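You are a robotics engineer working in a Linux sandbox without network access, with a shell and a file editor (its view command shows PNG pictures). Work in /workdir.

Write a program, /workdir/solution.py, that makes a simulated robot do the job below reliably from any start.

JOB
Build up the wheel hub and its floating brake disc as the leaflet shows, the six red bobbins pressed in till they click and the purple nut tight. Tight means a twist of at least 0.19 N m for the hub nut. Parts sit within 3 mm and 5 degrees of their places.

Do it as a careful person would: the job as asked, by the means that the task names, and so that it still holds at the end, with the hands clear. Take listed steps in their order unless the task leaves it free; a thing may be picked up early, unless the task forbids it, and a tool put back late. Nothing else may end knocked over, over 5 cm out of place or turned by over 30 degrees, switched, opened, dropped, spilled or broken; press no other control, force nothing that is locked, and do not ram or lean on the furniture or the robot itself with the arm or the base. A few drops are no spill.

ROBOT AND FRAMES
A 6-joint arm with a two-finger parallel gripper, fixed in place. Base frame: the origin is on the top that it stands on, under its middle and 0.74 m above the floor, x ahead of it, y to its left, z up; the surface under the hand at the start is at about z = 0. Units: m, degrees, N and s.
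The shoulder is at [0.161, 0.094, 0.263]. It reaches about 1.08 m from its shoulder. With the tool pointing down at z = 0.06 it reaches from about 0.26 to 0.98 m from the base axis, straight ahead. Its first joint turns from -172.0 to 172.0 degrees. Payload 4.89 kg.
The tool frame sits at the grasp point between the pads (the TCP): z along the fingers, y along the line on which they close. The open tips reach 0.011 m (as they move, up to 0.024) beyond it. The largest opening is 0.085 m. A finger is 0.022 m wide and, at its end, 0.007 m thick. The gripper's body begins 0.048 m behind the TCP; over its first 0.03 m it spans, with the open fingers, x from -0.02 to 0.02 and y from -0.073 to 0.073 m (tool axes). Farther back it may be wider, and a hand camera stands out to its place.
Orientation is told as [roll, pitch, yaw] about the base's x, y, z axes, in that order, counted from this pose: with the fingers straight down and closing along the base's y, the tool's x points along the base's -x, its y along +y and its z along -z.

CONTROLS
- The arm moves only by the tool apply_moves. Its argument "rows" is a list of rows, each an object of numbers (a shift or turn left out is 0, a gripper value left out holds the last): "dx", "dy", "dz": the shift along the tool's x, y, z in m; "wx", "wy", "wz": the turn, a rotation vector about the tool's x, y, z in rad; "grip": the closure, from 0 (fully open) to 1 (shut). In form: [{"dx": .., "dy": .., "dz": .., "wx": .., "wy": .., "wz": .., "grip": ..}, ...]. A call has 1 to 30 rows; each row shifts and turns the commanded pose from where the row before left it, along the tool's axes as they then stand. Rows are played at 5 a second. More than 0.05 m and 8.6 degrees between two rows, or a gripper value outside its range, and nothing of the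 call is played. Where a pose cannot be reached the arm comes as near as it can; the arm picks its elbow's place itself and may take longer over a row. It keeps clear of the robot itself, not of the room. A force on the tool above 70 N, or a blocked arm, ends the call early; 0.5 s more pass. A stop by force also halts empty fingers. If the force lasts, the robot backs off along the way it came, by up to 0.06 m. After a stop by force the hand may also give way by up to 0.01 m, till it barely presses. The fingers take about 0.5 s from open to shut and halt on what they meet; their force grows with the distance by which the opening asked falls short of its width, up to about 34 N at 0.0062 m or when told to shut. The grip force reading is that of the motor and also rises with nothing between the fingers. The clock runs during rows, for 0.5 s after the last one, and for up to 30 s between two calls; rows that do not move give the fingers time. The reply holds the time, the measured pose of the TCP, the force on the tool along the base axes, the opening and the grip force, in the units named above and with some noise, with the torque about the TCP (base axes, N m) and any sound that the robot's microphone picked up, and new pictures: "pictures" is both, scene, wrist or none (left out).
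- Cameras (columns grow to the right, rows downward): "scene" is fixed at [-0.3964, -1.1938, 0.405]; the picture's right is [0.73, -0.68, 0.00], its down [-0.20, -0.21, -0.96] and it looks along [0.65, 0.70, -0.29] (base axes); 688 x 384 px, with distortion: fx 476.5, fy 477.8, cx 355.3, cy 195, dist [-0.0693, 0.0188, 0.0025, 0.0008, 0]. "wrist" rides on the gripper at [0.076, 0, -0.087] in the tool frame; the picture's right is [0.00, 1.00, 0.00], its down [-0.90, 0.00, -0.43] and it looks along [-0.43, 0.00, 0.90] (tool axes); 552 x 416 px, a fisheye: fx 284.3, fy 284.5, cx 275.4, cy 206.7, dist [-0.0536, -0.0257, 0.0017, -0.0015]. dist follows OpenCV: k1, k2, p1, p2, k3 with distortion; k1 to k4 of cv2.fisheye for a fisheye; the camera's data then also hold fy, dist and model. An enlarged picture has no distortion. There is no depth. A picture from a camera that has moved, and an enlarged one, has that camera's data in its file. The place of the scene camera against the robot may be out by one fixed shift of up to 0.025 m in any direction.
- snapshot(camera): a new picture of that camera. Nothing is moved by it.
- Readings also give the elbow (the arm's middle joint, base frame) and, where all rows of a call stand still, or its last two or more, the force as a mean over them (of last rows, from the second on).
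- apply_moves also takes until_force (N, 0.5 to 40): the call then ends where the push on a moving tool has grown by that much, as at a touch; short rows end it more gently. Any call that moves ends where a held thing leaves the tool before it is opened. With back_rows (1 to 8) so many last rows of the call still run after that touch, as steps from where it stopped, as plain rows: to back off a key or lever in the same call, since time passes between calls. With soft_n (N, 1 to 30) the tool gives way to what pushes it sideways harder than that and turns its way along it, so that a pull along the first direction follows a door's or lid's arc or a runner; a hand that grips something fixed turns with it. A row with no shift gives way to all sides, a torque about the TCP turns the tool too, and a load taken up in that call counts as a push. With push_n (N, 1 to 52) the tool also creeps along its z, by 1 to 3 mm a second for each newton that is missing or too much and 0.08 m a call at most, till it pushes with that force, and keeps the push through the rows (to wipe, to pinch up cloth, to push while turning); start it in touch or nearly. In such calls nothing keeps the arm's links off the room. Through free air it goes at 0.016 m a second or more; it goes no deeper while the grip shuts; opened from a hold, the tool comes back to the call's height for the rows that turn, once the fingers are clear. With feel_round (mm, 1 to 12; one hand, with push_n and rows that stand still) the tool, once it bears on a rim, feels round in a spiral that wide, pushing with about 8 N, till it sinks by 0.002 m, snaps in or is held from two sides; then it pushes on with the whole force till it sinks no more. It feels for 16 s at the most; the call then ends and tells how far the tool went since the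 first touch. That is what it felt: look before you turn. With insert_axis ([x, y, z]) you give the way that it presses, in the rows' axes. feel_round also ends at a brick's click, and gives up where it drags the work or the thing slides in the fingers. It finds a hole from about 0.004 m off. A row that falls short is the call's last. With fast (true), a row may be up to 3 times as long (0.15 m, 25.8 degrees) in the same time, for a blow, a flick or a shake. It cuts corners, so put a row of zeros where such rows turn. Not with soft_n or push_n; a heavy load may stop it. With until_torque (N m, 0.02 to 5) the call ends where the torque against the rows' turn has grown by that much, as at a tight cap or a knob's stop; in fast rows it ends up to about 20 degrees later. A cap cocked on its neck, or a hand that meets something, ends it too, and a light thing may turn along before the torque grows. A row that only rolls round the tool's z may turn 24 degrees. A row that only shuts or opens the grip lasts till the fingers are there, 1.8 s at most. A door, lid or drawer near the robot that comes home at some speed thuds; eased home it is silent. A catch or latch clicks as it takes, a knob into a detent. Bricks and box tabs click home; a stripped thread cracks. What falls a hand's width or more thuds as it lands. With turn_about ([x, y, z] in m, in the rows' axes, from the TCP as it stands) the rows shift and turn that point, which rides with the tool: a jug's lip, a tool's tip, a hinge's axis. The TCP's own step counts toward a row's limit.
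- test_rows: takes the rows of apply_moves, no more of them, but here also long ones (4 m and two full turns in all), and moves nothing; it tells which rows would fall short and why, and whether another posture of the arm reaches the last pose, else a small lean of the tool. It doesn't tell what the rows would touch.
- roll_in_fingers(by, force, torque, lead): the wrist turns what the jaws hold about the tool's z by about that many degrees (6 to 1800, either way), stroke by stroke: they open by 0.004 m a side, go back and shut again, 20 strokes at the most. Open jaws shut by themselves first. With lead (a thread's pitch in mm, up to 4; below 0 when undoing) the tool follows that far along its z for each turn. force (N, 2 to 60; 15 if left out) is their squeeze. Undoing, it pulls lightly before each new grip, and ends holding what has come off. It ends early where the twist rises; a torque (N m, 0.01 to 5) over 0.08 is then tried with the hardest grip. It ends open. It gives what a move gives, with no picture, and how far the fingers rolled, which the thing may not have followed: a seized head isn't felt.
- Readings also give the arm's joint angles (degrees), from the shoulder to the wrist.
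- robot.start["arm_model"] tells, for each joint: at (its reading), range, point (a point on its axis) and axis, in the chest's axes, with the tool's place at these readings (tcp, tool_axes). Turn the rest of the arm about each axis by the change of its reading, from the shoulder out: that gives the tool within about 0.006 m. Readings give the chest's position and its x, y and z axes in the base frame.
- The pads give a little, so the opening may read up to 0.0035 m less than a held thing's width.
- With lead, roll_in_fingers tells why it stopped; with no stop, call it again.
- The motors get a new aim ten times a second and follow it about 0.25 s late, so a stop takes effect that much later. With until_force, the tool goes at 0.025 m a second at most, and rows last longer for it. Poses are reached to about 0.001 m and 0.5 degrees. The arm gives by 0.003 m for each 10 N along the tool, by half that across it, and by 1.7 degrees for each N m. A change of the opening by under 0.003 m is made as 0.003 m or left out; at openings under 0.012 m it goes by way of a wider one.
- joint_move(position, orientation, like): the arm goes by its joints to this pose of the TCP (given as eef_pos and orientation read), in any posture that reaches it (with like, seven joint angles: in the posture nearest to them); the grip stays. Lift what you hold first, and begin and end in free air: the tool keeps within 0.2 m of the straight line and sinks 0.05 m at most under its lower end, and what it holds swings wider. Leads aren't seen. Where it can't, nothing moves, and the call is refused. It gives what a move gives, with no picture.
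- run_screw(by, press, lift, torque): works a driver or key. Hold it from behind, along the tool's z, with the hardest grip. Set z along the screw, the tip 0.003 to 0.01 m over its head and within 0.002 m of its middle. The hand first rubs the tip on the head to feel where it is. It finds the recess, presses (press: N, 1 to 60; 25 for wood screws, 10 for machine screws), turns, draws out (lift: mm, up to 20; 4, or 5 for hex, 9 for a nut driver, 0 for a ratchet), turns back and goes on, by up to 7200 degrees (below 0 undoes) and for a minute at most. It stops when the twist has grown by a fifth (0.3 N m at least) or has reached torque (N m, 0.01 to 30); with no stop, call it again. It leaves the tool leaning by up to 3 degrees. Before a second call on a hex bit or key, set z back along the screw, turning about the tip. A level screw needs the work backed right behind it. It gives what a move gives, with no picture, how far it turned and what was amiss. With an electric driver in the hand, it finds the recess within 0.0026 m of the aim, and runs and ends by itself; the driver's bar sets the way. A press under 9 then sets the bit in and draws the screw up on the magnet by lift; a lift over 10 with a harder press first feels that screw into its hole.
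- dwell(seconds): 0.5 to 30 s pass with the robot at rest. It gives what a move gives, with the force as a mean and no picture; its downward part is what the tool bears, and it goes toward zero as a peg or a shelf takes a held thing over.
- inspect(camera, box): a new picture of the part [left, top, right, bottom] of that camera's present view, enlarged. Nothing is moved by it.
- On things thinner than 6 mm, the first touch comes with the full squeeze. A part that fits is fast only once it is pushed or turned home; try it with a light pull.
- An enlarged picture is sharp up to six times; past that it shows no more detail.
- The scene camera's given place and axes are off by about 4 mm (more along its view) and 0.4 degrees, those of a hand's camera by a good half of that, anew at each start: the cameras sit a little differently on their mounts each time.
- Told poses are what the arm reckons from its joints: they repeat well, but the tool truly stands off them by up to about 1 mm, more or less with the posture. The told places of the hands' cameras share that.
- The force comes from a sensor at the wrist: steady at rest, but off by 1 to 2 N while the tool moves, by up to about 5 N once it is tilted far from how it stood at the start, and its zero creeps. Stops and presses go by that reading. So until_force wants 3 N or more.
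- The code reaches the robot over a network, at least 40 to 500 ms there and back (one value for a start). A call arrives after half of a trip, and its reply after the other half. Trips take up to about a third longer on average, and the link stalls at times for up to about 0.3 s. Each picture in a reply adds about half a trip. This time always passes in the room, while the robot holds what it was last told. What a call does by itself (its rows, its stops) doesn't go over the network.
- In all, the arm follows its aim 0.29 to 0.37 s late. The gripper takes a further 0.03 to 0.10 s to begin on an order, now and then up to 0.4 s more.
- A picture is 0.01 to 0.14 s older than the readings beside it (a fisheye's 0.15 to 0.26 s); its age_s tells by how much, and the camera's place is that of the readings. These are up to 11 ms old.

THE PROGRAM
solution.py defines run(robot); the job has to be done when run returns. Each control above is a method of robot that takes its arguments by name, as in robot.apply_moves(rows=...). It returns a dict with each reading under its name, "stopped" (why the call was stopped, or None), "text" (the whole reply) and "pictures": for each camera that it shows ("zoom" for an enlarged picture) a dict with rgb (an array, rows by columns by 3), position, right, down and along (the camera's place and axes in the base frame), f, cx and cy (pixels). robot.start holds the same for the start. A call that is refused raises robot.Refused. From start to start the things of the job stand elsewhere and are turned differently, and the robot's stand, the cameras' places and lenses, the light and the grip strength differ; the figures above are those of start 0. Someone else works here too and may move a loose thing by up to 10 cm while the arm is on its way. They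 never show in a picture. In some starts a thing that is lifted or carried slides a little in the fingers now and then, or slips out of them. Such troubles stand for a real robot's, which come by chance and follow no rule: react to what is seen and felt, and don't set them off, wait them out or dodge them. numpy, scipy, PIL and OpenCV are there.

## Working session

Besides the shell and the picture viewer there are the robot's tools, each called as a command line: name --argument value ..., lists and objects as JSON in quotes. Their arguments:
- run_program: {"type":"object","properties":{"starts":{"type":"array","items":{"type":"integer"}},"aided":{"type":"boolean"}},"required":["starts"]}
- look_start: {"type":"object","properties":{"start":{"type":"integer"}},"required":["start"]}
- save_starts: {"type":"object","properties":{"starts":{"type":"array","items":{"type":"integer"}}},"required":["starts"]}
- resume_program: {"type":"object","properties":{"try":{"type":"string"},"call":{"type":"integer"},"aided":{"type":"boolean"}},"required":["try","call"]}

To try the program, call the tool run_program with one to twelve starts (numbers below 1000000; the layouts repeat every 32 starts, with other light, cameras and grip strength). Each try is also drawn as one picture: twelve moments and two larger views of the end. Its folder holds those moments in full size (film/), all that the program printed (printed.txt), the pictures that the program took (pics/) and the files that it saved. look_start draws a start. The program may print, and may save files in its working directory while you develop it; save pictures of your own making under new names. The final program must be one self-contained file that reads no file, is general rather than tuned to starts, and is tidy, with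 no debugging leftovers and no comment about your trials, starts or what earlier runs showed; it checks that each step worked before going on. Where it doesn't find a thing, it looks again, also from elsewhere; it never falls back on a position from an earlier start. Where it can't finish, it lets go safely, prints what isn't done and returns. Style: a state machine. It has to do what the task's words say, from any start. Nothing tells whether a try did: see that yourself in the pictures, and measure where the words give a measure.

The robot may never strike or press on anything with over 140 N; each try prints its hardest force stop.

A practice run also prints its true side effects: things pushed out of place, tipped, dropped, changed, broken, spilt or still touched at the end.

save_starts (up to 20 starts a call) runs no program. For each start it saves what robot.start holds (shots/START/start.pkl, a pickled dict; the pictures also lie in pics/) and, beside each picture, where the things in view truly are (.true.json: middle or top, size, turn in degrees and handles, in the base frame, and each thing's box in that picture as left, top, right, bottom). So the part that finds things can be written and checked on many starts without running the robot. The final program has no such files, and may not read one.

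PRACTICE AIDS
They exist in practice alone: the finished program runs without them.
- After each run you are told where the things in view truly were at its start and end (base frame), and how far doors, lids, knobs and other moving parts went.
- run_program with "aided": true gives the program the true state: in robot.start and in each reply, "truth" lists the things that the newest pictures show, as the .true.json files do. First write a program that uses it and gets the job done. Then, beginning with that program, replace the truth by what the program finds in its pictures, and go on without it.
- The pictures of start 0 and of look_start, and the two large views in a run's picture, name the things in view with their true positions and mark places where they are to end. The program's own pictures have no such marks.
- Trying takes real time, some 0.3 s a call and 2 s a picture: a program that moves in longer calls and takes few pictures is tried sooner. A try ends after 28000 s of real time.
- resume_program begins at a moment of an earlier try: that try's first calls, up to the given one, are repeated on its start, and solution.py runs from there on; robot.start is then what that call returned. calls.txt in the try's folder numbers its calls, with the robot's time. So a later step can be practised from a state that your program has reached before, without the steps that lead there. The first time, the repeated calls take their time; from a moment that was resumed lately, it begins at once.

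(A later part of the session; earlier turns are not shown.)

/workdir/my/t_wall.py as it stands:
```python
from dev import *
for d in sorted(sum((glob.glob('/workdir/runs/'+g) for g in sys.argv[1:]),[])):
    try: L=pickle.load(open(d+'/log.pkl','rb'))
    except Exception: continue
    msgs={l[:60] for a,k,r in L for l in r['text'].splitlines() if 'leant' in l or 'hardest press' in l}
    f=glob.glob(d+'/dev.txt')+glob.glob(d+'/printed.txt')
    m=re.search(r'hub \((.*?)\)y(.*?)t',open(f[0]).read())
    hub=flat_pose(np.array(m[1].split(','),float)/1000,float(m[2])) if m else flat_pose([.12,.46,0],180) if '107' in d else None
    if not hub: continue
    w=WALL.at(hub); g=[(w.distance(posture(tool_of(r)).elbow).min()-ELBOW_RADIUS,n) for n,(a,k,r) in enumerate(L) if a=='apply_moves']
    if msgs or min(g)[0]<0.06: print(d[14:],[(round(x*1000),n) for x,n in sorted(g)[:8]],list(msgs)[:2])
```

run_program --starts '[107,132,110,111,112,113,114,115,116,117]' --aided true

```text
start 107: the program ran to its end; ended at 1140 s after 556 calls; force stops 0; side effects: none; picture: runs/038_start107/film.png
truly, at the start (base frame, m): disc carrier middle [0.093, 0.627, 0.01], turned 102.0 degrees; floating brake disc middle [0.102, 0.25, 0.024], turned 90.0 degrees; toothed ring middle [0.238, 0.725, 0.005], turned 8.0 degrees; wheel bearing middle [0.115, 0.824, 0.005], turned 66.0 degrees; bearing spacer middle [-0.042, 0.897, 0.008], turned 171.0 degrees; wheel bearing middle [0.351, 0.786, 0.005], turned -149.0 degrees; disc bobbin middle [0.277, 0.254, 0.01], turned 51.0 degrees; disc bobbin middle [0.219, 0.581, 0.01], turned -113.0 degrees; disc bobbin middle [0.33, 0.599, 0.01], turned 168.0 degrees; disc bobbin middle [0.174, 0.424, 0.018], turned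 -97.0 degrees; disc bobbin middle [0.068, 0.507, 0.018], turned 152.0 degrees; disc bobbin middle [0.151, 0.745, 0.01], turned 130.0 degrees; hub nut middle [0.019, 0.792, 0.006], turned 68.0 degrees; bobbin board middle [0.27, 0.46, 0.009], turned 90.0 degrees
truly, at the end (base frame, m): disc carrier middle [0.12, 0.46, 0.046], turned 90.0 degrees; floating brake disc middle [0.12, 0.46, 0.043], turned 30.0 degrees; toothed ring middle [0.12, 0.46, 0.06], turned 16.0 degrees; wheel bearing middle [0.12, 0.46, 0.069], turned 67.0 degrees; bearing spacer middle [0.12, 0.46, 0.082], turned 170.0 degrees; wheel bearing middle [0.12, 0.46, 0.094], turned -150.0 degrees; disc bobbin middle [0.175, 0.428, 0.046], turned 51.0 degrees; disc bobbin middle [0.175, 0.491, 0.046], turned -113.0 degrees; disc bobbin middle [0.121, 0.523, 0.046], turned 167.0 degrees; disc bobbin middle [0.12, 0.397, 0.046], turned -53.0 degrees; disc bobbin middle [0.066, 0.429, 0.046], turned 151.0 degrees; disc bobbin middle [0.066, 0.492, 0.046], turned 130.0 degrees; hub nut middle [0.12, 0.46, 0.106], turned 77.0 degrees; leaflet middle [-0.139, 0.46, 0.133], turned 90.0 degrees; bobbin board middle [0.27, 0.46, 0.009], turned 90.0 degrees; disc rest middle [0.102, 0.25, 0.011], turned 82.0 degrees
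The hub is built up: all six bobbins have clicked and the nu

start 132: the program ran to its end; ended at 1268 s after 661 calls; force stops 0; side effects: none; picture: runs/038_start132/film.png
truly, at the start (base frame, m): disc carrier middle [0.343, -0.665, 0.01], turned -74.0 degrees; floating brake disc middle [0.271, -0.149, 0.024], turned -87.0 degrees; toothed ring middle [0.04, -0.56, 0.005], turned 127.0 degrees; wheel bearing middle [0.142, -0.713, 0.005], turned -79.0 degrees; bearing spacer middle [0.108, -0.842, 0.008], turned 8.0 degrees; wheel bearing middle [0.406, -0.865, 0.005], turned 179.0 degrees; disc bobbin middle [0.22, -0.35, 0.01], turned 55.0 degrees; disc bobbin middle [0.188, -0.58, 0.01], turned 120.0 degrees; disc bobbin middle [0.069, -0.422, 0.01], turned -101.0 degrees; disc bobbin middle [0.088, -0.752, 0.009], turned 34.0 degrees; disc bobbin middle [0.408, -0.435, 0.01], turned -31.0 degrees; disc bobbin middle [0.047, -0.379, 0.01], turned 107.0 degrees; hub nut middle [0.268, -0.914, 0.006], turned -58.0 degrees; bobbin board middle [0.13, -0.46, 0.009], turned -90.0 degrees
truly, at the end (base frame, m): disc carrier middle [0.28, -0.46, 0.046], turned -90.0 degrees; floating brake disc middle [0.28, -0.46, 0.043], turned 30.0 degrees; toothed ring middle [0.28, -0.46, 0.06], turned 123.0 degrees; wheel bearing middle [0.28, -0.46, 0.069], turned -84.0 degrees; bearing spacer middle [0.28, -0.46, 0.082], turned 9.0 degrees; wheel bearing middle [0.28, -0.46, 0.094], turned 179.0 degrees; disc bobbin middle [0.28, -0.397, 0.045], turned 56.0 degrees; disc bobbin middle [0.226, -0.492, 0.045], turned 120.0 degrees; disc bobbin middle [0.226, -0.429, 0.045], turned -94.0 degrees; disc bobbin middle [0.28, -0.523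, 0.045], turned 132.0 degrees; disc bobbin middle [0.335, -0.492, 0.045], turned -17.0 degrees; disc bobbin middle [0.335, -0.429, 0.045], turned 106.0 degrees; hub nut middle [0.28, -0.46, 0.106], turned -56.0 degrees; bobbin board middle [0.13, -0.46, 0.009], turned -90.0 degrees; disc rest middle [0.271, -0.149, 0.011], turned -95.0 degrees; leaflet middle [0.539, -0.46, 0.133], turned -90.0 degrees
examine: the bobbin is not where it was seen | The hub is built up: all six bobbins have clicked and the nu

start 110: the program ran to its end; ended at 1349 s after 661 calls; force stops 0; side effects: none; picture: runs/038_start110/film.png
truly, at the start (base frame, m): disc carrier middle [0.058, 0.683, 0.01], turned 105.0 degrees; floating brake disc middle [0.244, 0.175, 0.024], turned 78.0 degrees; toothed ring middle [0.325, 0.678, 0.005], turned 163.0 degrees; wheel bearing middle [0.09, 0.897, 0.005], turned 94.0 degrees; bearing spacer middle [0.367, 0.539, 0.008], turned -55.0 degrees; wheel bearing middle [0.291, 0.814, 0.005], turned 5.0 degrees; disc bobbin middle [0.207, 0.576, 0.01], turned -5.0 degrees; disc bobbin middle [0.212, 0.693, 0.01], turned 10.0 degrees; disc bobbin middle [0.202, 0.733, 0.01], turned -173.0 degrees; disc bobbin middle [-0.005, 0.471, 0.01], turned 117.0 degrees; disc bobbin middle [0.062, 0.562, 0.01], turned -129.0 degrees; disc bobbin middle [0.246, 0.65, 0.01], turned 88.0 degrees; hub nut middle [0.007, 0.91, 0.006], turned 18.0 degrees; bobbin board middle [0.27, 0.46, 0.009], turned 90.0 degrees; disc rest middle [0.244, 0.175, 0.011], turned 70.0 degrees
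truly, at the end (base frame, m): disc carrier middle [0.12, 0.46, 0.046], turned 90.0 degrees; floating brake disc middle [0.12, 0.46, 0.043], turned 90.0 degrees; toothed ring middle [0.12, 0.46, 0.06], turned 164.0 degrees; wheel bearing middle [0.12, 0.46, 0.094], turned 90.0 degrees; bearing spacer middle [0.12, 0.46, 0.082], turned -41.0 degrees; wheel bearing middle [0.121, 0.46, 0.069], turned 5.0 degrees; disc bobbin middle [0.175, 0.492, 0.046], turned -5.0 degrees; disc bobbin middle [0.066, 0.492, 0.046], turned 11.0 degrees; disc bobbin middle [0.066, 0.429, 0.046], turned 96.0 degrees; disc bobbin middle [0.12, 0.397, 0.046], turned 117.0 degrees; disc bobbin middle [0.175, 0.429, 0.046], turned -130.0 degrees; disc bobbin middle [0.12, 0.523, 0.046], turned 88.0 degrees; hub nut middle [0.12, 0.46, 0.106], turned 15.0 degrees; bobbin board middle [0.27, 0.46, 0.009], turned 90.0 degrees; disc rest middle [0.245, 0.175, 0.011], turned 70.0 degrees; leaflet middle [-0.139, 0.46, 0.133], turned 90.0 degrees
examine: the bobbin is not where it was seen | The hub is built up: all six bobbins have clicked and the nu

start 111: the program ran to its end; ended at 1220 s after 635 calls; force stops 0; side effects: none; picture: runs/038_start111/film.png
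truly, at the start (base frame, m): disc carrier middle [0.322, -0.553, 0.01], turned 143.0 degrees; floating brake disc middle [0.256, -0.141, 0.024], turned -90.0 degrees; toothed ring middle [0.438, -0.403, 0.005], turned 105.0 degrees; wheel bearing middle [0.49, -0.853, 0.005], turned 106.0 degrees; bearing spacer middle [0.288, -0.875, 0.008], turned 166.0 degrees; wheel bearing middle [0.323, -0.735, 0.005], turned -8.0 degrees; disc bobbin middle [0.32, -0.301, 0.01], turned 59.0 degrees; disc bobbin middle [0.04, -0.387, 0.01], turned -130.0 degrees; disc bobbin middle [0.437, -0.33, 0.01], turned 103.0 degrees; disc bobbin middle [0.263, -0.34, 0.018], turned 160.0 degrees; disc bobbin middle [0.33, -0.674, 0.01], turned 155.0 degrees; disc bobbin middle [0.252, -0.677, 0.01], turned 11.0 degrees; hub nut middle [0.04, -0.681, 0.006], turned -60.0 degrees; bobbin board middle [0.18, -0.41, 0.009], turned -90.0 degrees
truly, at the end (base frame, m): disc carrier middle [0.33, -0.41, 0.046], turned 150.0 degrees; floating brake disc middle [0.33, -0.41, 0.043], turned -30.0 degrees; toothed ring middle [0.33, -0.41, 0.06], turned 106.0 degrees; wheel bearing middle [0.33, -0.41, 0.094], turned 106.0 degrees; bearing spacer middle [0.33, -0.41, 0.082], turned 168.0 degrees; wheel bearing middle [0.33, -0.41, 0.069], turned -8.0 degrees; disc bobbin middle [0.33, -0.347, 0.045], turned 90.0 degrees; disc bobbin middle [0.276, -0.378, 0.045], turned -100.0 degrees; disc bobbin middle [0.384, -0.442, 0.045], turned 103.0 degrees; disc bobbin middle [0.385, -0.379, 0.045], turned 160.0 degrees; disc bobbin middle [0.33, -0.473, 0.045], turned 155.0 degrees; disc bobbin middle [0.275, -0.441, 0.045], turned 11.0 degrees; hub nut middle [0.33, -0.41, 0.106], turned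 -64.0 degrees; bobbin board middle [0.18, -0.41, 0.009], turned -90.0 degrees; disc rest middle [0.256, -0.141, 0.011], turned -98.0 degrees
The hub is built up: all six bobbins have clicked and the nu

start 112: the program ran to its end; ended at 1278 s after 646 calls; force stops 0; side effects: none; picture: runs/038_start112/film.png
truly, at the start (base frame, m): disc carrier middle [0.346, -0.607, 0.01], turned -74.0 degrees; floating brake disc middle [0.293, -0.129, 0.024], turned -103.0 degrees; toothed ring middle [0.143, -0.553, 0.005], turned -70.0 degrees; wheel bearing middle [0.011, -0.638, 0.005], turned -9.0 degrees; bearing spacer middle [0.259, -0.465, 0.008], turned 89.0 degrees; wheel bearing middle [0.111, -0.718, 0.005], turned -95.0 degrees; disc bobbin middle [0.372, -0.297, 0.01], turned 1.0 degrees; disc bobbin middle [0.19, -0.678, 0.01], turned -138.0 degrees; disc bobbin middle [0.179, -0.359, 0.01], turned 154.0 degrees; disc bobbin middle [0.402, -0.453, 0.01], turned 64.0 degrees; disc bobbin middle [0.079, -0.536, 0.01], turned 127.0 degrees; disc bobbin middle [0.228, -0.567, 0.01], turned 98.0 degrees; hub nut middle [0.574, -0.751, 0.006], turned -36.0 degrees
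truly, at the end (base frame, m): disc carrier middle [0.28, -0.36, 0.046], turned -90.0 degrees; floating brake disc middle [0.28, -0.36, 0.043], turned -90.0 degrees; toothed ring middle [0.28, -0.36, 0.06], turned -74.0 degrees; wheel bearing middle [0.28, -0.36, 0.069], turned 37.0 degrees; bearing spacer middle [0.28, -0.36, 0.082], turned 90.0 degrees; wheel bearing middle [0.28, -0.36, 0.094], turned -98.0 degrees; disc bobbin middle [0.28, -0.297, 0.045], turned 4.0 degrees; disc bobbin middle [0.335, -0.329, 0.045], turned -138.0 degrees; disc bobbin middle [0.226, -0.328, 0.045], turned 155.0 degrees; disc bobbin middle [0.335, -0.392, 0.045], turned 79.0 degrees; disc bobbin middle [0.226, -0.391, 0.045], turned 142.0 degrees; disc bobbin middle [0.28, -0.423, 0.045], turned 113.0 degrees; hub nut middle [0.28, -0.36, 0.106], turned -24.0 degrees; bobbin board middle [0.13, -0.36, 0.009], turned -90.0 degrees; disc rest middle [0.293, -0.129, 0.011], turned -111.0 degrees; leaflet middle [0.539, -0.36, 0.133], turned -90.0 degrees
pick: the fingers did not get hold of the bearing | The hub is built up: all six bobbins have clicked and the nu

start 113: the program ran to its end; ended at 1396 s after 655 calls; force stops 0; side effects: none; picture: runs/038_start113/film.png
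truly, at the start (base frame, m): disc carrier middle [0.379, -0.799, 0.01], turned 160.0 degrees; floating brake disc middle [0.264, -0.118, 0.024], turned -67.0 degrees; toothed ring middle [0.409, -0.652, 0.005], turned -8.0 degrees; wheel bearing middle [0.083, -0.686, 0.005], turned 167.0 degrees; bearing spacer middle [0.084, -0.474, 0.008], turned -95.0 degrees; wheel bearing middle [0.157, -0.595, 0.005], turned -102.0 degrees; disc bobbin middle [0.27, -0.392, 0.018], turned 132.0 degrees; disc bobbin middle [0.358, -0.579, 0.01], turned 28.0 degrees; disc bobbin middle [0.289, -0.549, 0.01], turned -50.0 degrees; disc bobbin middle [0.031, -0.621, 0.01], turned 28.0 degrees; disc bobbin middle [0.252, -0.621, 0.01], turned 122.0 degrees; disc bobbin middle [0.27, -0.502, 0.01], turned -103.0 degrees; hub nut middle [0.562, -0.678, 0.006], turned -11.0 degrees; bobbin board middle [0.18, -0.41, 0.009], turned -90.0 degrees
truly, at the end (base frame, m): disc carrier middle [0.33, -0.41, 0.046], turned 150.0 degrees; floating brake disc middle [0.33, -0.41, 0.043], turned -150.0 degrees; toothed ring middle [0.33, -0.41, 0.06], turned -2.0 degrees; wheel bearing middle [0.33, -0.41, 0.094], turned 166.0 degrees; bearing spacer middle [0.33, -0.41, 0.082], turned -95.0 degrees; wheel bearing middle [0.33, -0.41, 0.069], turned -103.0 degrees; disc bobbin middle [0.33, -0.347, 0.045], turned 132.0 degrees; disc bobbin middle [0.385, -0.442, 0.045], turned 28.0 degrees; disc bobbin middle [0.33, -0.473, 0.045], turned -51.0 degrees; disc bobbin middle [0.384, -0.379, 0.045], turned 63.0 degrees; disc bobbin middle [0.275, -0.442, 0.045], turned 123.0 degrees; disc bobbin middle [0.275, -0.379, 0.045], turned -64.0 degrees; hub nut middle [0.33, -0.41, 0.106],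 turned -5.0 degrees; leaflet middle [0.589, -0.41, 0.133], turned -90.0 degrees; bobbin board middle [0.18, -0.41, 0.009], turned -90.0 degrees; disc rest middle [0.264, -0.118, 0.011], turned -75.0 degrees
examine: the bobbin is not where it was seen | The hub is built up: all six bobbins have clicked and the nu

start 114: the program ran to its end; ended at 1377 s after 715 calls; force stops 0; side effects: none; picture: runs/038_start114/film.png
truly, at the start (base frame, m): disc carrier middle [0.323, -0.607, 0.01], turned -88.0 degrees; floating brake disc middle [0.314, -0.166, 0.024], turned -99.0 degrees; toothed ring middle [0.011, -0.411, 0.005], turned 114.0 degrees; wheel bearing middle [0.082, -0.703, 0.005], turned 118.0 degrees; bearing spacer middle [0.412, -0.867, 0.008], turned -140.0 degrees; wheel bearing middle [0.182, -0.73, 0.005], turned -150.0 degrees; disc bobbin middle [0.392, -0.411, 0.01], turned 53.0 degrees; disc bobbin middle [0.222, -0.626, 0.01], turned -101.0 degrees; disc bobbin middle [0.313, -0.355, 0.018], turned 157.0 degrees; disc bobbin middle [0.221, -0.524, 0.01], turned 124.0 degrees; disc bobbin middle [0.16, -0.572, 0.01], turned -76.0 degrees; disc bobbin middle [0.098, -0.241, 0.01], turned 134.0 degrees; hub nut middle [0.502, -0.71, 0.006], turned -68.0 degrees; leaflet middle [0.539, -0.41, 0.133], turned -90.0 degrees
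truly, at the end (base frame, m): disc carrier middle [0.28, -0.41, 0.046], turned -91.0 degrees; floating brake disc middle [0.28, -0.41, 0.043], turned -31.0 degrees; toothed ring middle [0.28, -0.41, 0.06], turned 121.0 degrees; wheel bearing middle [0.28, -0.41, 0.094], turned 119.0 degrees; bearing spacer middle [0.28, -0.41, 0.082], turned -142.0 degrees; wheel bearing middle [0.28, -0.41, 0.069], turned -150.0 degrees; disc bobbin middle [0.335, -0.379, 0.045], turned 38.0 degrees; disc bobbin middle [0.334, -0.442, 0.045], turned -57.0 degrees; disc bobbin middle [0.281, -0.347, 0.045], turned 143.0 degrees; disc bobbin middle [0.279, -0.473, 0.045], turned 108.0 degrees; disc bobbin middle [0.225, -0.441, 0.045], turned -61.0 degrees; disc bobbin middle [0.226, -0.378, 0.045], turned 118.0 degrees; hub nut middle [0.28, -0.41, 0.106], turned -57.0 degrees; leaflet middle [0.539, -0.41, 0.133], turned -90.0 degrees; bobbin board middle [0.13, -0.41, 0.009], turned -90.0 degrees; disc rest middle [0.314, -0.166, 0.011], turned -107.0 degrees
pick: the fingers did not get hold of the bobbin | The hub is built up: all six bobbins have clicked and the nu

start 115: the program ran to its end; ended at 1361 s after 623 calls; force stops 0; side effects: none; picture: runs/038_start115/film.png
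truly, at the start (base frame, m): disc carrier middle [0.724, -0.256, 0.01], turned 136.0 degrees; floating brake disc middle [0.3, 0.099, 0.024], turned -40.0 degrees; toothed ring middle [0.84, -0.074, 0.005], turned -122.0 degrees; wheel bearing middle [0.419, -0.435, 0.005], turned -49.0 degrees; bearing spacer middle [0.735, -0.453, 0.008], turned -33.0 degrees; wheel bearing middle [0.935, -0.184, 0.005], turned 148.0 degrees; disc bobbin middle [0.34, -0.363, 0.01], turned -7.0 degrees; disc bobbin middle [0.584, -0.273, 0.01], turned 89.0 degrees; disc bobbin middle [0.38, -0.029, 0.01], turned -173.0 degrees; disc bobbin middle [0.605, -0.206, 0.01], turned -16.0 degrees; disc bobbin middle [0.635, -0.444, 0.01], turned -74.0 degrees; disc bobbin middle [0.672, -0.162, 0.01], turned 71.0 degrees; hub nut middle [0.833, -0.384, 0.006], turned -76.0 degrees; bobbin board middle [0.417, -0.233, 0.009], turned -45.0 degrees
truly, at the end (base frame, m): disc carrier middle [0.523, -0.127, 0.046], turned -165.0 degrees; floating brake disc middle [0.523, -0.127, 0.043], turned 16.0 degrees; toothed ring middle [0.523, -0.127, 0.06], turned -127.0 degrees; wheel bearing middle [0.523, -0.127, 0.069], turned -61.0 degrees; bearing spacer middle [0.523, -0.128, 0.082], turned -31.0 degrees; wheel bearing middle [0.523, -0.127, 0.094], turned 165.0 degrees; disc bobbin middle [0.539, -0.066, 0.045], turned 8.0 degrees; disc bobbin middle [0.568, -0.171, 0.045], turned 90.0 degrees; disc bobbin middle [0.462, -0.144, 0.045], turned -170.0 degrees; disc bobbin middle [0.507, -0.188, 0.045], turned -17.0 degrees; disc bobbin middle [0.478, -0.083, 0.045], turned -74.0 degrees; disc bobbin middle [0.584, -0.111, 0.045], turned 71.0 degrees; hub nut middle [0.523, -0.127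, 0.106], turned -69.0 degrees; leaflet middle [0.616, 0.099, 0.133], turned -45.0 degrees; bobbin board middle [0.417, -0.233, 0.009], turned -45.0 degrees; disc rest middle [0.301, 0.1, 0.011], turned -48.0 degrees
carry: the bearing slipped out of the fingers | carry: the bearing slipped out of the fingers | The hub is built up: all six bobbins have clicked and the nu

start 116: the program ran to its end; ended at 1342 s after 648 calls; force stops 0; side effects: none; picture: runs/038_start116/film.png
truly, at the start (base frame, m): disc carrier middle [0.357, -0.62, 0.01], turned -90.0 degrees; floating brake disc middle [0.297, -0.135, 0.024], turned -81.0 degrees; toothed ring middle [0.06, -0.454, 0.005], turned 120.0 degrees; wheel bearing middle [0.115, -0.708, 0.005], turned 95.0 degrees; bearing spacer middle [0.316, -0.86, 0.008], turned -53.0 degrees; wheel bearing middle [0.35, -0.749, 0.005], turned 150.0 degrees; disc bobbin middle [0.397, -0.502, 0.01], turned -26.0 degrees; disc bobbin middle [0.1, -0.39, 0.01], turned 179.0 degrees; disc bobbin middle [0.274, -0.36, 0.018], turned -4.0 degrees; disc bobbin middle [0.44, -0.226, 0.01], turned -48.0 degrees; disc bobbin middle [0.213, -0.594, 0.01], turned -130.0 degrees; disc bobbin middle [0.261, -0.525, 0.01], turned 150.0 degrees; hub nut middle [0.436, -0.764, 0.006], turned 78.0 degrees; bobbin board middle [0.18, -0.41, 0.009], turned -90.0 degrees; disc rest middle [0.297, -0.135, 0.011], turned -89.0 degrees; leaflet middle [0.589, -0.41, 0.133], turned -90.0 degrees
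truly, at the end (base frame, m): disc carrier middle [0.33, -0.41, 0.046], turned -90.0 degrees; floating brake disc middle [0.33, -0.41, 0.043], turned -30.0 degrees; toothed ring middle [0.33, -0.41, 0.06], turned 124.0 degrees; wheel bearing middle [0.33, -0.41, 0.094], turned 96.0 degrees; bearing spacer middle [0.33, -0.41, 0.082], turned -50.0 degrees; wheel bearing middle [0.33, -0.41, 0.069], turned 150.0 degrees; disc bobbin middle [0.385, -0.441, 0.045], turned 4.0 degrees; disc bobbin middle [0.275, -0.379, 0.045], turned 175.0 degrees; disc bobbin middle [0.33, -0.347, 0.045], turned -33.0 degrees; disc bobbin middle [0.384, -0.378, 0.045], turned -47.0 degrees; disc bobbin middle [0.33, -0.473, 0.045], turned -130.0 degrees; disc bobbin middle [0.276, -0.442, 0.045], turned 149.0 degrees; hub nut middle [0.33, -0.41, 0.106], turned 79.0 degrees; bobbin board middle [0.18, -0.41, 0.009], turned -90.0 degrees; disc rest middle [0.298, -0.135, 0.011], turned -89.0 degrees
lift: the carrier slipped out of the fingers | examine: the bearing is not where it was seen | The hub is built up: all six bobbins have clicked and the nu

start 117: the program ran to its end; ended at 1386 s after 628 calls; force stops 0; side effects: none; picture: runs/038_start117/film.png
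truly, at the start (base frame, m): disc carrier middle [0.379, -0.675, 0.01], turned -85.0 degrees; floating brake disc middle [0.253, -0.157, 0.024], turned -106.0 degrees; toothed ring middle [0.263, -0.884, 0.005], turned 124.0 degrees; wheel bearing middle [0.132, -0.644, 0.005], turned 91.0 degrees; bearing spacer middle [0.437, -0.879, 0.008], turned -103.0 degrees; wheel bearing middle [0.35, -0.82, 0.005], turned -90.0 degrees; disc bobbin middle [0.026, -0.511, 0.01], turned 174.0 degrees; disc bobbin middle [0.348, -0.569, 0.01], turned -100.0 degrees; disc bobbin middle [0.446, -0.553, 0.01], turned -161.0 degrees; disc bobbin middle [0.156, -0.76, 0.01], turned 138.0 degrees; disc bobbin middle [0.26, -0.571, 0.01], turned 118.0 degrees; disc bobbin middle [0.468, -0.815, 0.01], turned -4.0 degrees; hub nut middle [0.563, -0.791, 0.006], turned 22.0 degrees
truly, at the end (base frame, m): disc carrier middle [0.33, -0.46, 0.046], turned -90.0 degrees; floating brake disc middle [0.33, -0.46, 0.043], turned -30.0 degrees; toothed ring middle [0.33, -0.46, 0.06], turned 122.0 degrees; wheel bearing middle [0.33, -0.46, 0.069], turned 91.0 degrees; bearing spacer middle [0.33, -0.46, 0.082], turned -104.0 degrees; wheel bearing middle [0.33, -0.46, 0.094], turned -90.0 degrees; disc bobbin middle [0.331, -0.397, 0.045], turned 173.0 degrees; disc bobbin middle [0.33, -0.523, 0.045], turned -101.0 degrees; disc bobbin middle [0.384, -0.492, 0.045], turned -161.0 degrees; disc bobbin middle [0.276, -0.428, 0.045], turned 153.0 degrees; disc bobbin middle [0.275, -0.491, 0.045], turned 116.0 degrees; disc bobbin middle [0.385, -0.429, 0.045], turned 40.0 degrees; hub nut middle [0.33, -0.46, 0.106], turned 34.0 degrees; leaflet middle [0.589, -0.46, 0.133], turned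 -90.0 degrees; bobbin board middle [0.18, -0.46, 0.009], turned -90.0 degrees; disc rest middle [0.253, -0.157, 0.011], turned -114.0 degrees
examine: the toothed ring is not where it was seen | The hub is built up: all six bobbins have clicked and the nu
```

```bash
cd /workdir; python3 my/health.py '038*'; cd my; python3 t_wall.py '038*'; for s in 112 114; do echo == $s; grep -B7 -A9 -E "did not get hold" ../runs/038_start$s/dev.txt | cut -c1-200; done
```

```text
038_start107 low13 park2 press6/6@26 roll-T surv1 srch0 F: fit:
038_start110 low13 park3 press6/6@32 roll-T surv2 srch0 F: fit: rec.bobb.00 rec.bobb.00
038_start111 low13 park5 press6/6@26 roll-T surv1 srch0 F: fit:
038_start112 low13 park3 press6/6@28 roll-T surv2 srch0 F: fit:
038_start113 low13 park4 press6/6@25 roll-T surv2 srch0 F: fit: rec.bobb.00 rec.bobb.00
038_start114 low14 park5 press6/6@32 roll-T surv2 srch0 F: fit:
038_start115 low13 park1 press6/6@32 roll-T surv3 srch0 F: fit:
038_start116 low13 park3 press6/6@25 roll-T surv3 srch0 F: fit: rec.bear.00 rec.bear.04
038_start117 low13 park3 press6/6@30 roll-T surv2 srch0 F: fit: rec.toot.00 rec.toot.00
038_start132 low13 park4 press6/6@26 roll-T surv2 srch1 F: fit: rec.bobb.00 rec.bobb.00
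038_start107 [(20, 7), (22, 4), (22, 11), (33, 122), (33, 123), (33, 126), (34, 2), (37, 136)] []
038_start110 [(11, 84), (11, 83), (11, 82), (11, 85), (12, 80), (12, 79), (12, 447), (12, 448)] []
== 112
   rec spac (280.0,-360.9,74.0)y-0.1t0.2 d=[0.1,0.2,0.4] a=0.3 s=0.94 err=[-0.0,-1.0,-0.5]
#528 960s examine bearing
   rec bear (110.7,-719.3,-0.5)y0.9t0.6 d=[-0.9,-0.6,-0.3] a=0.6 s=0.90 err=[-0.3,-1.2,-0.5]
#534 970s approach bearing
   fit lean 0 yaw -44 open 69 cost 0
   ref bear (110.8,-719.5,-0.5)y0.9t0.0 d=[0.1,-0.2,0.0] a=0.0 s=0.86 err=[-0.2,-1.5,-0.5]
      #539 p=[0.1109, -0.7198, 0.0248] F=[0.3, 0.2, 0.9] M=[-0.04, 0.05, 0.01] stopped in row 13: the force on the tool changed by as much as was ask
Hitch in pick: the fingers did not get hold of the bearing
#540 980s recover bearing
#541 984s survey bearing
#562 1019s take_stock bearing
   bear[143,-661,0] nut[574,-752,0]
   leaflet (163.8,-1.4,0.0)y-0.3t0.0 bobbin board (-150.5,-0.6,0.0)y-0.0t0.0 disc rest (13.6,231.7,0.0)y68.7t0.0
#562 1019s examine bearing
   rec bear (143.5,-660.0,-0.7)y-0.8t0.7 d=[0.5,1.4,-0.5] a=0.7 s=0.89 err=[0.4,-1.0,-0.7]
#568 1037s approach bearing
   fit lean 0 yaw -31 open 69 cost 0
== 114
#80 163s park bobbin
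   left at (401.1,-730.1,-0.7)y-0.0t0.1 goal (400.5,-729.6,-0.2)y-0.0t0.0
#84 172s examine bobbin
   rec bobb (221.3,-523.5,-0.6)y-0.0t0.1 d=[-1.2,0.1,-0.4] a=0.1 s=0.91 err=[0.3,0.5,-0.6]
#92 187s approach bobbin
   park lean 0 yaw -150 open 31 cost 0
   ref bobb (221.4,-523.1,-0.6)y0.0t0.0 d=[0.1,0.4,0.0] a=0.0 s=0.75 err=[0.4,0.9,-0.6]
Hitch in pick: the fingers did not get hold of the bobbin
#100 201s recover bobbin
#101 205s survey bobbin
#123 241s take_stock bobbin
   carr[323,-607,0] brak[314,-165,22] bobb[401,-730,0] bobb[223,-626,0] bobb[195,-592,0] bobb[161,-574,0] bobb[99,-240,0] bobb[501,-110,0] toot[11,-411,0] bear[82,-704,0] bear[182,-730,0] spac[412,-86
   leaflet (163.7,2.5,0.0)y0.1t0.0 bobbin board (-150.7,0.3,0.0)y0.0t0.0 disc rest (33.5,244.1,0.0)y73.4t0.0
#123 241s examine carrier
   rec carr (323.3,-606.8,0.3)y32.1t0.1 d=[0.6,0.4,0.5] a=0.1 s=0.87 err=[0.3,0.2,-0.2]
#130 263s approach carrier
   fit lean 0 yaw -58 open 68 cost 0
```

```bash
cd /workdir && ls my/src && wc -l my/src/*.py && cat my/build.py && python3 my/lint.py; awk 'length>120 {print FILENAME": "FNR": "length}' my/src/*.py | wc -l
```

```text
a_geometry.py
b_shapes.py
c_robot.py
d_vision.py
e_find.py
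g_plan.py
h_arm.py
i_assembly.py
  116 my/src/a_geometry.py
  184 my/src/b_shapes.py
  110 my/src/c_robot.py
  334 my/src/d_vision.py
  153 my/src/e_find.py
  436 my/src/g_plan.py
  127 my/src/h_arm.py
  473 my/src/i_assembly.py
 1933 total
import glob,sys
"""build.py [final | resume RUN CALL [state [stop]]]"""
code=''.join(open(f).read() for f in sorted(glob.glob('/workdir/my/src/*.py')))
if sys.argv[1:]!=['final']: code+=open('/workdir/my/rec.py').read()
if sys.argv[1:2]==['resume']:
    from replay import *
    m=replay(sys.argv[2],int(sys.argv[3]))
    g={}; exec(open('/workdir/my/rec.py').read().split('def _pack')[1].split('def _unpack')[0].join(['def _pack','']),g)
    R=dict(bench=g['_pack'](m.A.bench),mount=m.A.arm.mount.tolist(),state=(sys.argv[4:5] or ['recover'])[0],stop=int((sys.argv[5:6] or [0])[0]))
    code=code.replace('_RESUME = None','_RESUME = '+repr(R)); print(len(m.A.bench.fitted()),'fitted')
open('/workdir/solution.py','w').write(code); compile(code,'solution.py','exec'); print(len(code.splitlines()),'lines')
1933 lines; >100:222 >110:113 >120:55 >130:19
55
```

```bash
cd /workdir && cat my/src/a_geometry.py my/src/b_shapes.py my/src/c_robot.py
```

```text
"""Builds up a front wheel hub with a floating brake disc, in the order that its leaflet gives.

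The program is a state machine (class Assembly). It rests on three layers: finding things in
pictures, planning round what has been found, and guarded motion. Units are m, N and degrees.
"""
import heapq
import itertools
import math
from collections import Counter
from dataclasses import dataclass, field
from functools import cached_property, lru_cache

import cv2
import numpy as np
from scipy.optimize import least_squares
from scipy.spatial.transform import Rotation

# ---------------------------------------------------------------------------------------------
# Poses
# ---------------------------------------------------------------------------------------------

MM = 0.001
X, Y, Z = np.eye(3)
FINGERS_DOWN = np.diag([-1.0, 1.0, -1.0])


def unit(v):
    return v / np.maximum(np.linalg.norm(v, axis=-1, keepdims=True), 1e-12)


def turn(axis, degrees):
    return cv2.Rodrigues(np.asarray(axis, float) * np.radians(degrees))[0]


def heading(v):
    return np.degrees(np.arctan2(v[1], v[0]))


def bearing_to(degrees):
    """The level unit vector with this heading."""
    return np.array([np.cos(np.radians(degrees)), np.sin(np.radians(degrees)), 0.0])


def wrap(degrees, period=360.0):
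    return (degrees + period / 2) % period - period / 2


def angle_between(a, b):
    return np.degrees(np.arccos(np.clip(unit(a) @ unit(b), -1, 1)))


def swing(a, b):
    """The shortest rotation that takes direction a to direction b."""
    axis = np.cross(a, b)
    return turn(unit(axis) if np.linalg.norm(axis) > 1e-9 else X, angle_between(a, b))


def level_distance(a, b):
    return float(np.hypot(a[0] - b[0], a[1] - b[1]))


def tool_axes(yaw, lean=0.0):
    """Fingers down, turned by yaw and leaning about their closing line (camera up if lean > 0)."""
    return turn(Z, yaw) @ turn(Y, lean) @ FINGERS_DOWN


class Pose:
    """A place p and axes R. a @ b chains two poses; pose(points) carries points out of the frame."""

    def __init__(self, p=(0, 0, 0), R=np.eye(3)):
        self.p, self.R = np.array(p, float), R

    def __matmul__(self, other):
        return Pose(self(other.p), self.R @ other.R)

    def __call__(self, points):
        return np.asarray(points) @ self.R.T + self.p

    def inverse(self):
        return Pose(-self.p @ self.R, self.R.T)

    def shifted(self, step):
        return Pose(self.p + step, self.R)

    def spun(self, degrees):
        return Pose(self.p, self.R @ turn(Z, degrees))

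    def rotation_to(self, other):
        return Rotation.from_matrix(self.R.T @ other.R).as_rotvec()

    def angle_to(self, other):
        return np.degrees(np.linalg.norm(self.rotation_to(other)))

    def distance_to(self, other):
        return float(np.linalg.norm(other.p - self.p))

    def toward(self, other, share):
        return Pose(self.p + share * (other.p - self.p), self.R @ cv2.Rodrigues(share * self.rotation_to(other))[0])

    @property
    def axis(self):
        return self.R[:, 2]

    @property
    def tilt(self):
        return angle_between(self.axis, Z)

    @property
    def yaw(self):
        return heading(self.R[:, 1]) - 90


def flat_pose(p, yaw=0.0):
    return Pose(p, turn(Z, yaw))


# ---------------------------------------------------------------------------------------------
# Shapes: solids to keep clear of, and outlines to fit to pictures (sizes given in mm)
# ---------------------------------------------------------------------------------------------


class Solid:
    """A box, or a tube round the z axis, in the frame of its pose."""

    def __init__(self, low, high, bore=None, pose=Pose()):
        self.low, self.high, self.bore, self.pose = low, high, bore, pose
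        self.middle, self.half = (low + high) / 2, (high - low) / 2
        self.centre = pose(self.middle)
        self.reach = np.linalg.norm(self.half if bore is None else self.half[1:])

    def at(self, pose):
        return Solid(self.low, self.high, self.bore, pose @ self.pose)

    def distance(self, points):
        """How far points lie outside of it; negative inside."""
        q = (points - self.centre) @ self.pose.R
        if self.bore is None:
            d = np.abs(q) - self.half
        else:
            r = np.hypot(q[..., 0], q[..., 1])
            radial = np.maximum(r - self.half[0], self.bore - r) if self.bore else r - self.half[0]
            d = np.stack([radial, np.abs(q[..., 2]) - self.half[2]], -1)
        return np.sqrt((np.maximum(d, 0) ** 2).sum(-1)) + np.minimum(d.max(-1), 0)

    def skin(self, step):
        """Points on its surface, about step apart."""
        def spread(a, b):
            return np.linspace(a, b, max(2, int(np.ceil((b - a) / step)) + 1))

        if self.bore is None:
            grid = np.array(list(itertools.product(*map(spread, self.low, self.high))))
            return self.pose(grid[(np.isclose(grid, self.low) | np.isclose(grid, self.high)).any(1)])
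        rings = []
        for r, z in itertools.product(spread(self.bore, self.half[0]), spread(self.low[2], self.high[2])):
            if r in (self.bore, self.half[0]) or z in (self.low[2], self.high[2]):
                a = spread(0, 2 * np.pi * r)[:-1] / max(r, 1e-9)
                rings.append(np.c_[r * np.cos(a), r * np.sin(a), 0 * a + z] + self.middle * [1, 1, 0])
        return self.pose(np.vstack(rings))


def box(x, y, z, pose=Pose()):
    low, high = np.array([x, y, z], float).T * MM
    return Solid(low, high, pose=pose)


def tube(bore, radius, z, centre=(0, 0)):
    x, y = centre[:2]
    return Solid(np.array([x - radius, y - radius, z[0]]) * MM, np.array([x + radius, y + radius, z[1]]) * MM, bore * MM)


def spokes(x, y, z):
    return [box(x, y, z, flat_pose(0 * Z, a)) for a in range(0, 360, 60)]


def placed(solids, pose):
    return [solid.at(pose) for solid in solids]


def distance_to_any(solids, points, enough=0.03):
    """How far each point lies from the nearest solid, up to a distance that is enough."""
    low, high = points.reshape(-1, 3).min(0), points.reshape(-1, 3).max(0)
    middle, reach = (low + high) / 2, math.dist(low, high) / 2 + enough
    gaps = np.full(points.shape[:-1], enough)
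    for solid in solids:
        if math.dist(solid.centre, middle) < solid.reach + reach and solid.distance(middle) < reach:
            gaps = np.minimum(gaps, solid.distance(points))
    return gaps


# An outline is an array with one row per edge point: its place, then the edge's direction there.

def circle(radius, z, centre=(0, 0), count=40, arc=(0, 360)):
    a = np.radians(np.linspace(*arc, count, endpoint=False))
    points = np.c_[centre[0] + radius * np.cos(a), centre[1] + radius * np.sin(a), 0 * a + z]
    return np.c_[points * MM, -np.sin(a), np.cos(a), 0 * a]


def polyline(corners, count):
    corners = np.array(corners, float) * MM
    share = (np.arange(count)[:, None] + 1) / (count + 1)
    return np.vstack([np.c_[a + share * (b - a), np.tile(unit(b - a), (count, 1))]
                      for a, b in zip(corners, corners[1:])])


def rectangle(x, y, z, count):
    return polyline([(x[i], y[j], z) for i, j in ((0, 0), (1, 0), (1, 1), (0, 1), (0, 0))], count)


def repeated(outline, times):
    return np.vstack([moved_outline(outline, flat_pose(0 * Z, 360 * k / times)) for k in range(times)])


def moved_outline(outline, pose):
    return np.hstack([pose(outline[:, :3]), outline[:, 3:] @ pose.R.T])


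def teeth(count, root, tip, z):
    corners = [(-0.14, tip), (0.14, tip), (0.36, root), (0.64, root), (0.86, tip)]
    return repeated(polyline([bearing_to(a * 360 / count) * r + Z * z for a, r in corners], 1), count)


@dataclass(eq=False)
class Shape:
    """A kind of thing, with its origin in the middle of its underside."""
    name: str
    solids: list
    round_edges: np.ndarray = None      # edges that look the same however the thing is turned
    other_edges: np.ndarray = None
    period: float = 0                   # the turn that takes it into itself; 0 if it is round
    width: float = 0                    # across the place where the fingers take it
    tip_level: float = 0                # how far down the fingertips go there
    travel: float = 0                   # how far it has to be driven on from where it comes to rest

    @cached_property
    def outline(self):
        return np.vstack([e for e in (self.round_edges, self.other_edges) if e is not None])

    @cached_property
    def radius(self):
        return max(np.abs([*s.low[:2], *s.high[:2]]).max() for s in self.solids)

    @cached_property
    def height(self):
        return max(s.high[2] for s in self.solids)

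    @cached_property
    def skin(self):
        return np.vstack([s.skin(min(self.radius / 3, 9 * MM)) for s in self.solids])


def ring_shape(name, bore, radius, height, rims, other_edges=None, period=0, travel=0):
    edges = np.vstack([circle(r, z) for r, z in rims])
    return Shape(name, [tube(bore, radius, (0, height))], edges, other_edges, period, 2 * radius * MM, height / 4 * MM, travel * MM)


HOLE_CIRCLE = 63 * MM
CARRIER = Shape(
    "carrier", [tube(17.8, 27, (0, 19)), tube(26, 51.5, (0, 9))] + spokes((50, 72.5), (-10.5, 10.5), (0, 5)),
    np.vstack([circle(26.2, 19), circle(18.5, 19), circle(51, 9, count=60)]),
    np.vstack([repeated(circle(5.2, 5, (63, 0), 14), 6), repeated(circle(4.5, 9, (0, 39), 20), 3)]),
    period=120, width=54 * MM, tip_level=11 * MM)
DISC = Shape(
    "brake disc", [tube(74, 100, (0, 4))] + spokes((52, 75), (-10, 10), (0, 4)),
    circle(100, 4, count=90),
    repeated(np.vstack([circle(5.15, 4, (63, 0), 12), circle(74, 4, count=6, arc=(15, 51)),
                        polyline([(73, -12.3, 4), (52, -7, 4), (52, 7, 4), (73, 12.3, 4)], 3)]), 6),
    period=60, width=26 * MM, tip_level=-11.5 * MM)
BOBBIN_RIMS = [np.vstack([circle(r, z) for r, z in rims]) for rims in
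               ([(8.5, 9.9), (8.5, 18.85), (7.55, 20)], [(4.8, 1.35), (3.6, 0), (4.8, 10)])]      # of its head and of its stem
BOBBIN = Shape("bobbin", [tube(0, 8.5, (10, 18.9)), tube(0, 7.5, (18, 20)), tube(0, 4.8, (1.3, 10)), tube(0, 3.6, (0, 2))],
               np.vstack([BOBBIN_RIMS[0], BOBBIN_RIMS[1][:40]]), width=17 * MM, tip_level=12.3 * MM, travel=1.4 * MM)
BOBBIN_HEAD = np.array([0, 0, 15 * MM])
TOOTHED_RING = ring_shape("toothed ring", 17.8, 29, 9, [(17.8, 9), (17.8, 0.3)], teeth(20, 26, 29, 9), period=18)
BEARING = ring_shape("bearing", 17.8, 27.5, 10, [(17.9, 8.8), (20.4, 9.1), (25.1, 8.9), (27.5, 9), (17.8, 0.6), (27.5, 0.5)])
SPACER = ring_shape("spacer", 17.8, 22, 15, [(17.8, 14.3), (22, 14.3), (17.8, 1), (22, 1)])
NUT = ring_shape("nut", 16.55, 25, 12, [(16.55, 12), (16.55, 0.3)], teeth(12, 23.5, 25, 12), period=30, travel=6.5)

HOLE = Shape("hole", [], circle(5.15, 0))

# The hub jig's x axis points away from its label, toward the leaflet.
SPINDLE_TOP = 110.5 * MM
STUDS = Shape("studs", [tube(0, 4, (36, 48.5), 39 * bearing_to(a)) for a in (0, 120, 240)], None,
              repeated(circle(2.5, 48.5, (39, 0), 10), 3), period=120)
HUB = Shape(
    "hub jig",
    [tube(0, 17.5, (36, 110.5)), tube(0, 48, (0, 36)), tube(0, 53, (0, 16)), box((-75, 70), (-70, 70), (0, 8))]
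    + [tube(0, 7, (8, 15), corner) for corner in itertools.product((-62, 58), (-58, 58))],
    np.vstack([circle(48, 36, count=70), circle(11, 110.5)]),
    np.vstack([rectangle((-75, 70), (-70, 70), 8, 20), rectangle((-72.5, -59.5), (-30, 30), 8.2, 8)]))
WALL = box((360, 500), (-1200, 1200), (0, 1500))
BOARD = Shape("bobbin board", [box((-20, 20), (-135, 135), (0, 18))], None, rectangle((-20, 20), (-135, 135), 18, 20))
DISC_REST = Shape("disc rest", [box((-53, -37), (-95, 95), (0, 22)), box((37, 53), (-95, 95), (0, 22)),
                                box((-37, 37), (-10, 10), (0, 14))], None,
                  repeated(rectangle((37, 53), (-95, 95), 22, 24), 2), period=180)
# The leaflet's origin is the middle of its lower edge.
LEAFLET = Shape("leaflet", [box((0, 45), (-210, 210), (0, 306), Pose(R=turn(Y, 30))), box((60, 195), (-210, 210), (0, 110)),
                            box((120, 170), (-210, 210), (0, 230))], None,
                polyline([(153, -210, 265), (0, -210, 0), (0, 210, 0), (153, 210, 265), (153, -210, 265)], 30))


# ---------------------------------------------------------------------------------------------
# The robot's own body
# ---------------------------------------------------------------------------------------------

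BASE_AXIS = np.array([0.060, 0.0, 0.263])
UPPER_ARM, FOREARM, WRIST_LINK, TOOL_LENGTH = 0.425, 0.392, 0.100, 0.242
UPPER_ARM_OFFSET, WRIST_OFFSET = 0.138, 0.134
ELBOW_RADIUS = 0.088
POST = np.array([-0.082, -0.173, 0.0])
STAND = [box((-130, 152), (-217, 130), (55, 97)), tube(0, 105, (0, 60)), tube(0, 85, (90, 350), BASE_AXIS / MM),
         tube(0, 42, (90, 1200), POST / MM)]
SHOULDER = tube(0, 75, (0, 232))
CAMERA_PLACE, CAMERA_SLANT = np.array([0.076, 0.0, -0.087]), 25.5
WIDE_OPEN = 0.085
PAD_HALF_WIDTH = 11 * MM


def closure(opening):
    """The gripper value that gives this opening."""
    return float(np.interp(opening / MM, [0, 8.3, 17, 25, 30, 42, 54, 64, 72, 85], [1, .9, .8, .7, .65, .5, .36, .25, .15, 0]))


def tip_reach(opening):
    """How far the fingertips reach beyond the TCP at this opening."""
    return np.interp(opening / MM, [0, 25, 44, 54, 65, 75, 85], [24, 23.8, 22, 20.3, 18, 15, 11]) * MM


@lru_cache(None)
def hand_solids(opening_mm):
    """The fingertips and the rest of the hand, in the tool's frame."""
    w, t = opening_mm / 2, tip_reach(opening_mm * MM) / MM
    tip = [box((-11, 11), (w, w + 7), (t - 37.5, t)), box((-7.5, 7.5), (w + 7, w + 13.5), (t - 40, t - 6.5))]
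    links = [box((-19.5, 19.5), (w + 5, w + 16), (t - 56, t - 38)), box((-14, 14), (w + 16, w + 32), (t - 56, t - 38)),
             box((-19.5, 19.5), (min(w + 5, 30), w / 2 + 48), (-66, t - 56)), box((-14, 14), (30, 70), (-92, -66))]
    other_side = flat_pose(0 * Z, 180)
    body = [box((-20, 20), (-36, 36), (-80, -48)), tube(0, 38, (-200, -80)), box((-53, -31), (-17, 17), (-118, -82)),
            box((60, 96), (-17, 17), (-116, -80)), box((30, 70), (-15, 15), (-135, -105))]
    return tip + placed(tip, other_side), links + placed(links, other_side) + body


@lru_cache(None)
def hand_skin(opening_mm):
    """Points on the fingertips, points on the rest of the hand, and the extra room that those get."""
    tips, rest = hand_solids(opening_mm)
    fine, coarse = np.vstack([s.skin(5.5 * MM) for s in tips]), np.vstack([s.skin(16 * MM) for s in rest])
    return fine, coarse, np.where(coarse[:, 2] > -0.07, 1 * MM, 5 * MM)


@dataclass
class Posture:
    """What a tool pose asks of the arm."""
    strain: float           # 0 where the arm is at ease, 1 and more where it cannot go
    yaw: float              # the tool's yaw, counted on through the last joint's range
    balls: np.ndarray       # the forearm and the wrist, as rows of x, y, z and radius
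    elbow: np.ndarray       # the two ends of its housing, which could touch the wall
    shoulder: Solid         # its housing, which the hand could touch


def posture(tool):
    """Closed-form inverse kinematics with the elbow up."""
    wrist = tool.p - TOOL_LENGTH * tool.axis
    out = level_distance(wrist, BASE_AXIS)
    if out < WRIST_OFFSET + 0.02:
        return Posture(9, 0, np.array([[*wrist, 0.062]]), BASE_AXIS[None], SHOULDER)
    swivel = heading(wrist - BASE_AXIS) - np.degrees(np.arcsin(WRIST_OFFSET / out))
    ahead, side = bearing_to(swivel), bearing_to(swivel + 90)
    back = unit(np.cross(side, tool.axis))
    knuckle = wrist + WRIST_LINK * back - WRIST_OFFSET * side
    x, z = (knuckle - BASE_AXIS) @ ahead, knuckle[2] - BASE_AXIS[2]
    cosine = (x * x + z * z - UPPER_ARM ** 2 - FOREARM ** 2) / (2 * UPPER_ARM * FOREARM)
    bend = np.arccos(np.clip(cosine, -1, 1))
    shoulder = np.arctan2(x, z) - np.arctan2(FOREARM * np.sin(bend), UPPER_ARM + FOREARM * np.cos(bend))
    pitch = wrap(np.degrees(shoulder + bend + np.arctan2(-back[2], -back @ ahead)) - 100) + 100
    roll = np.degrees(np.arctan2(-back @ tool.R[:, 1], back @ tool.R[:, 0]))
    elbow = BASE_AXIS + UPPER_ARM * (np.sin(shoulder) * ahead + np.cos(shoulder) * Z)
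    forearm, upper_arm = np.linspace(elbow, knuckle, 9), np.linspace(elbow, BASE_AXIS, 6) + UPPER_ARM_OFFSET * side
    from_post = min(np.hypot(*(link - POST)[:, :2].T).min() - least for link, least in
                    ((forearm, 0.085), (np.linspace(elbow, upper_arm[0], 5), 0.102), (upper_arm, 0.117)))
    strain = max(0, (cosine - 0.8) / 0.17, (np.degrees(bend) - 142) / 15.5, (abs(roll) - 145) / 25, (abs(swivel) - 145) / 20,
                 (abs(pitch - 103) - 140) / 20, (abs(angle_between(side, tool.axis) - 90) - 45) / 25,
                 1 - from_post / 0.035)
    balls = np.vstack([np.c_[forearm[3:], np.full(6, 0.05)], np.c_[np.linspace(knuckle, wrist + WRIST_LINK * back, 3), np.full(3, 0.062)],
                       [[*wrist, 0.062], [*(wrist + 0.05 * tool.axis), 0.05]]])
    housing = SHOULDER.at(Pose(BASE_AXIS, np.array([Z, ahead, side]).T))
    yaw = swivel - roll + wrap(tool.yaw - swivel + roll)
    return Posture(strain, yaw, balls, np.array([elbow, elbow + 0.17 * side]), housing)


def glide(start, end, shares):
    """Poses on the way between two tool poses, turning the way that the last joint allows."""
    spin = posture(end).yaw - posture(start).yaw
    unspun = Pose(end.p, turn(Z, -spin) @ end.R)
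    poses = [start.toward(unspun, share) for share in shares]
    return [Pose(pose.p, turn(Z, spin * share) @ pose.R) for pose, share in zip(poses, shares)]


def steps_between(start, end, shift, degrees):
    """How many steps of at most this shift and turn lead from one tool pose to another."""
    angle = abs(posture(end).yaw - posture(start).yaw) + angle_between(start.axis, end.axis)
    return max(1, math.ceil(max(start.distance_to(end) / shift, angle / degrees)))


def traced(path, shift, degrees):
    """The poses along a path of tool poses, in steps of at most this shift and turn."""
    poses = [path[0]]
    for start, end in zip(path, path[1:]):
        poses += glide(start, end, np.linspace(0, 1, 1 + steps_between(start, end, shift, degrees))[1:])
    return poses
```

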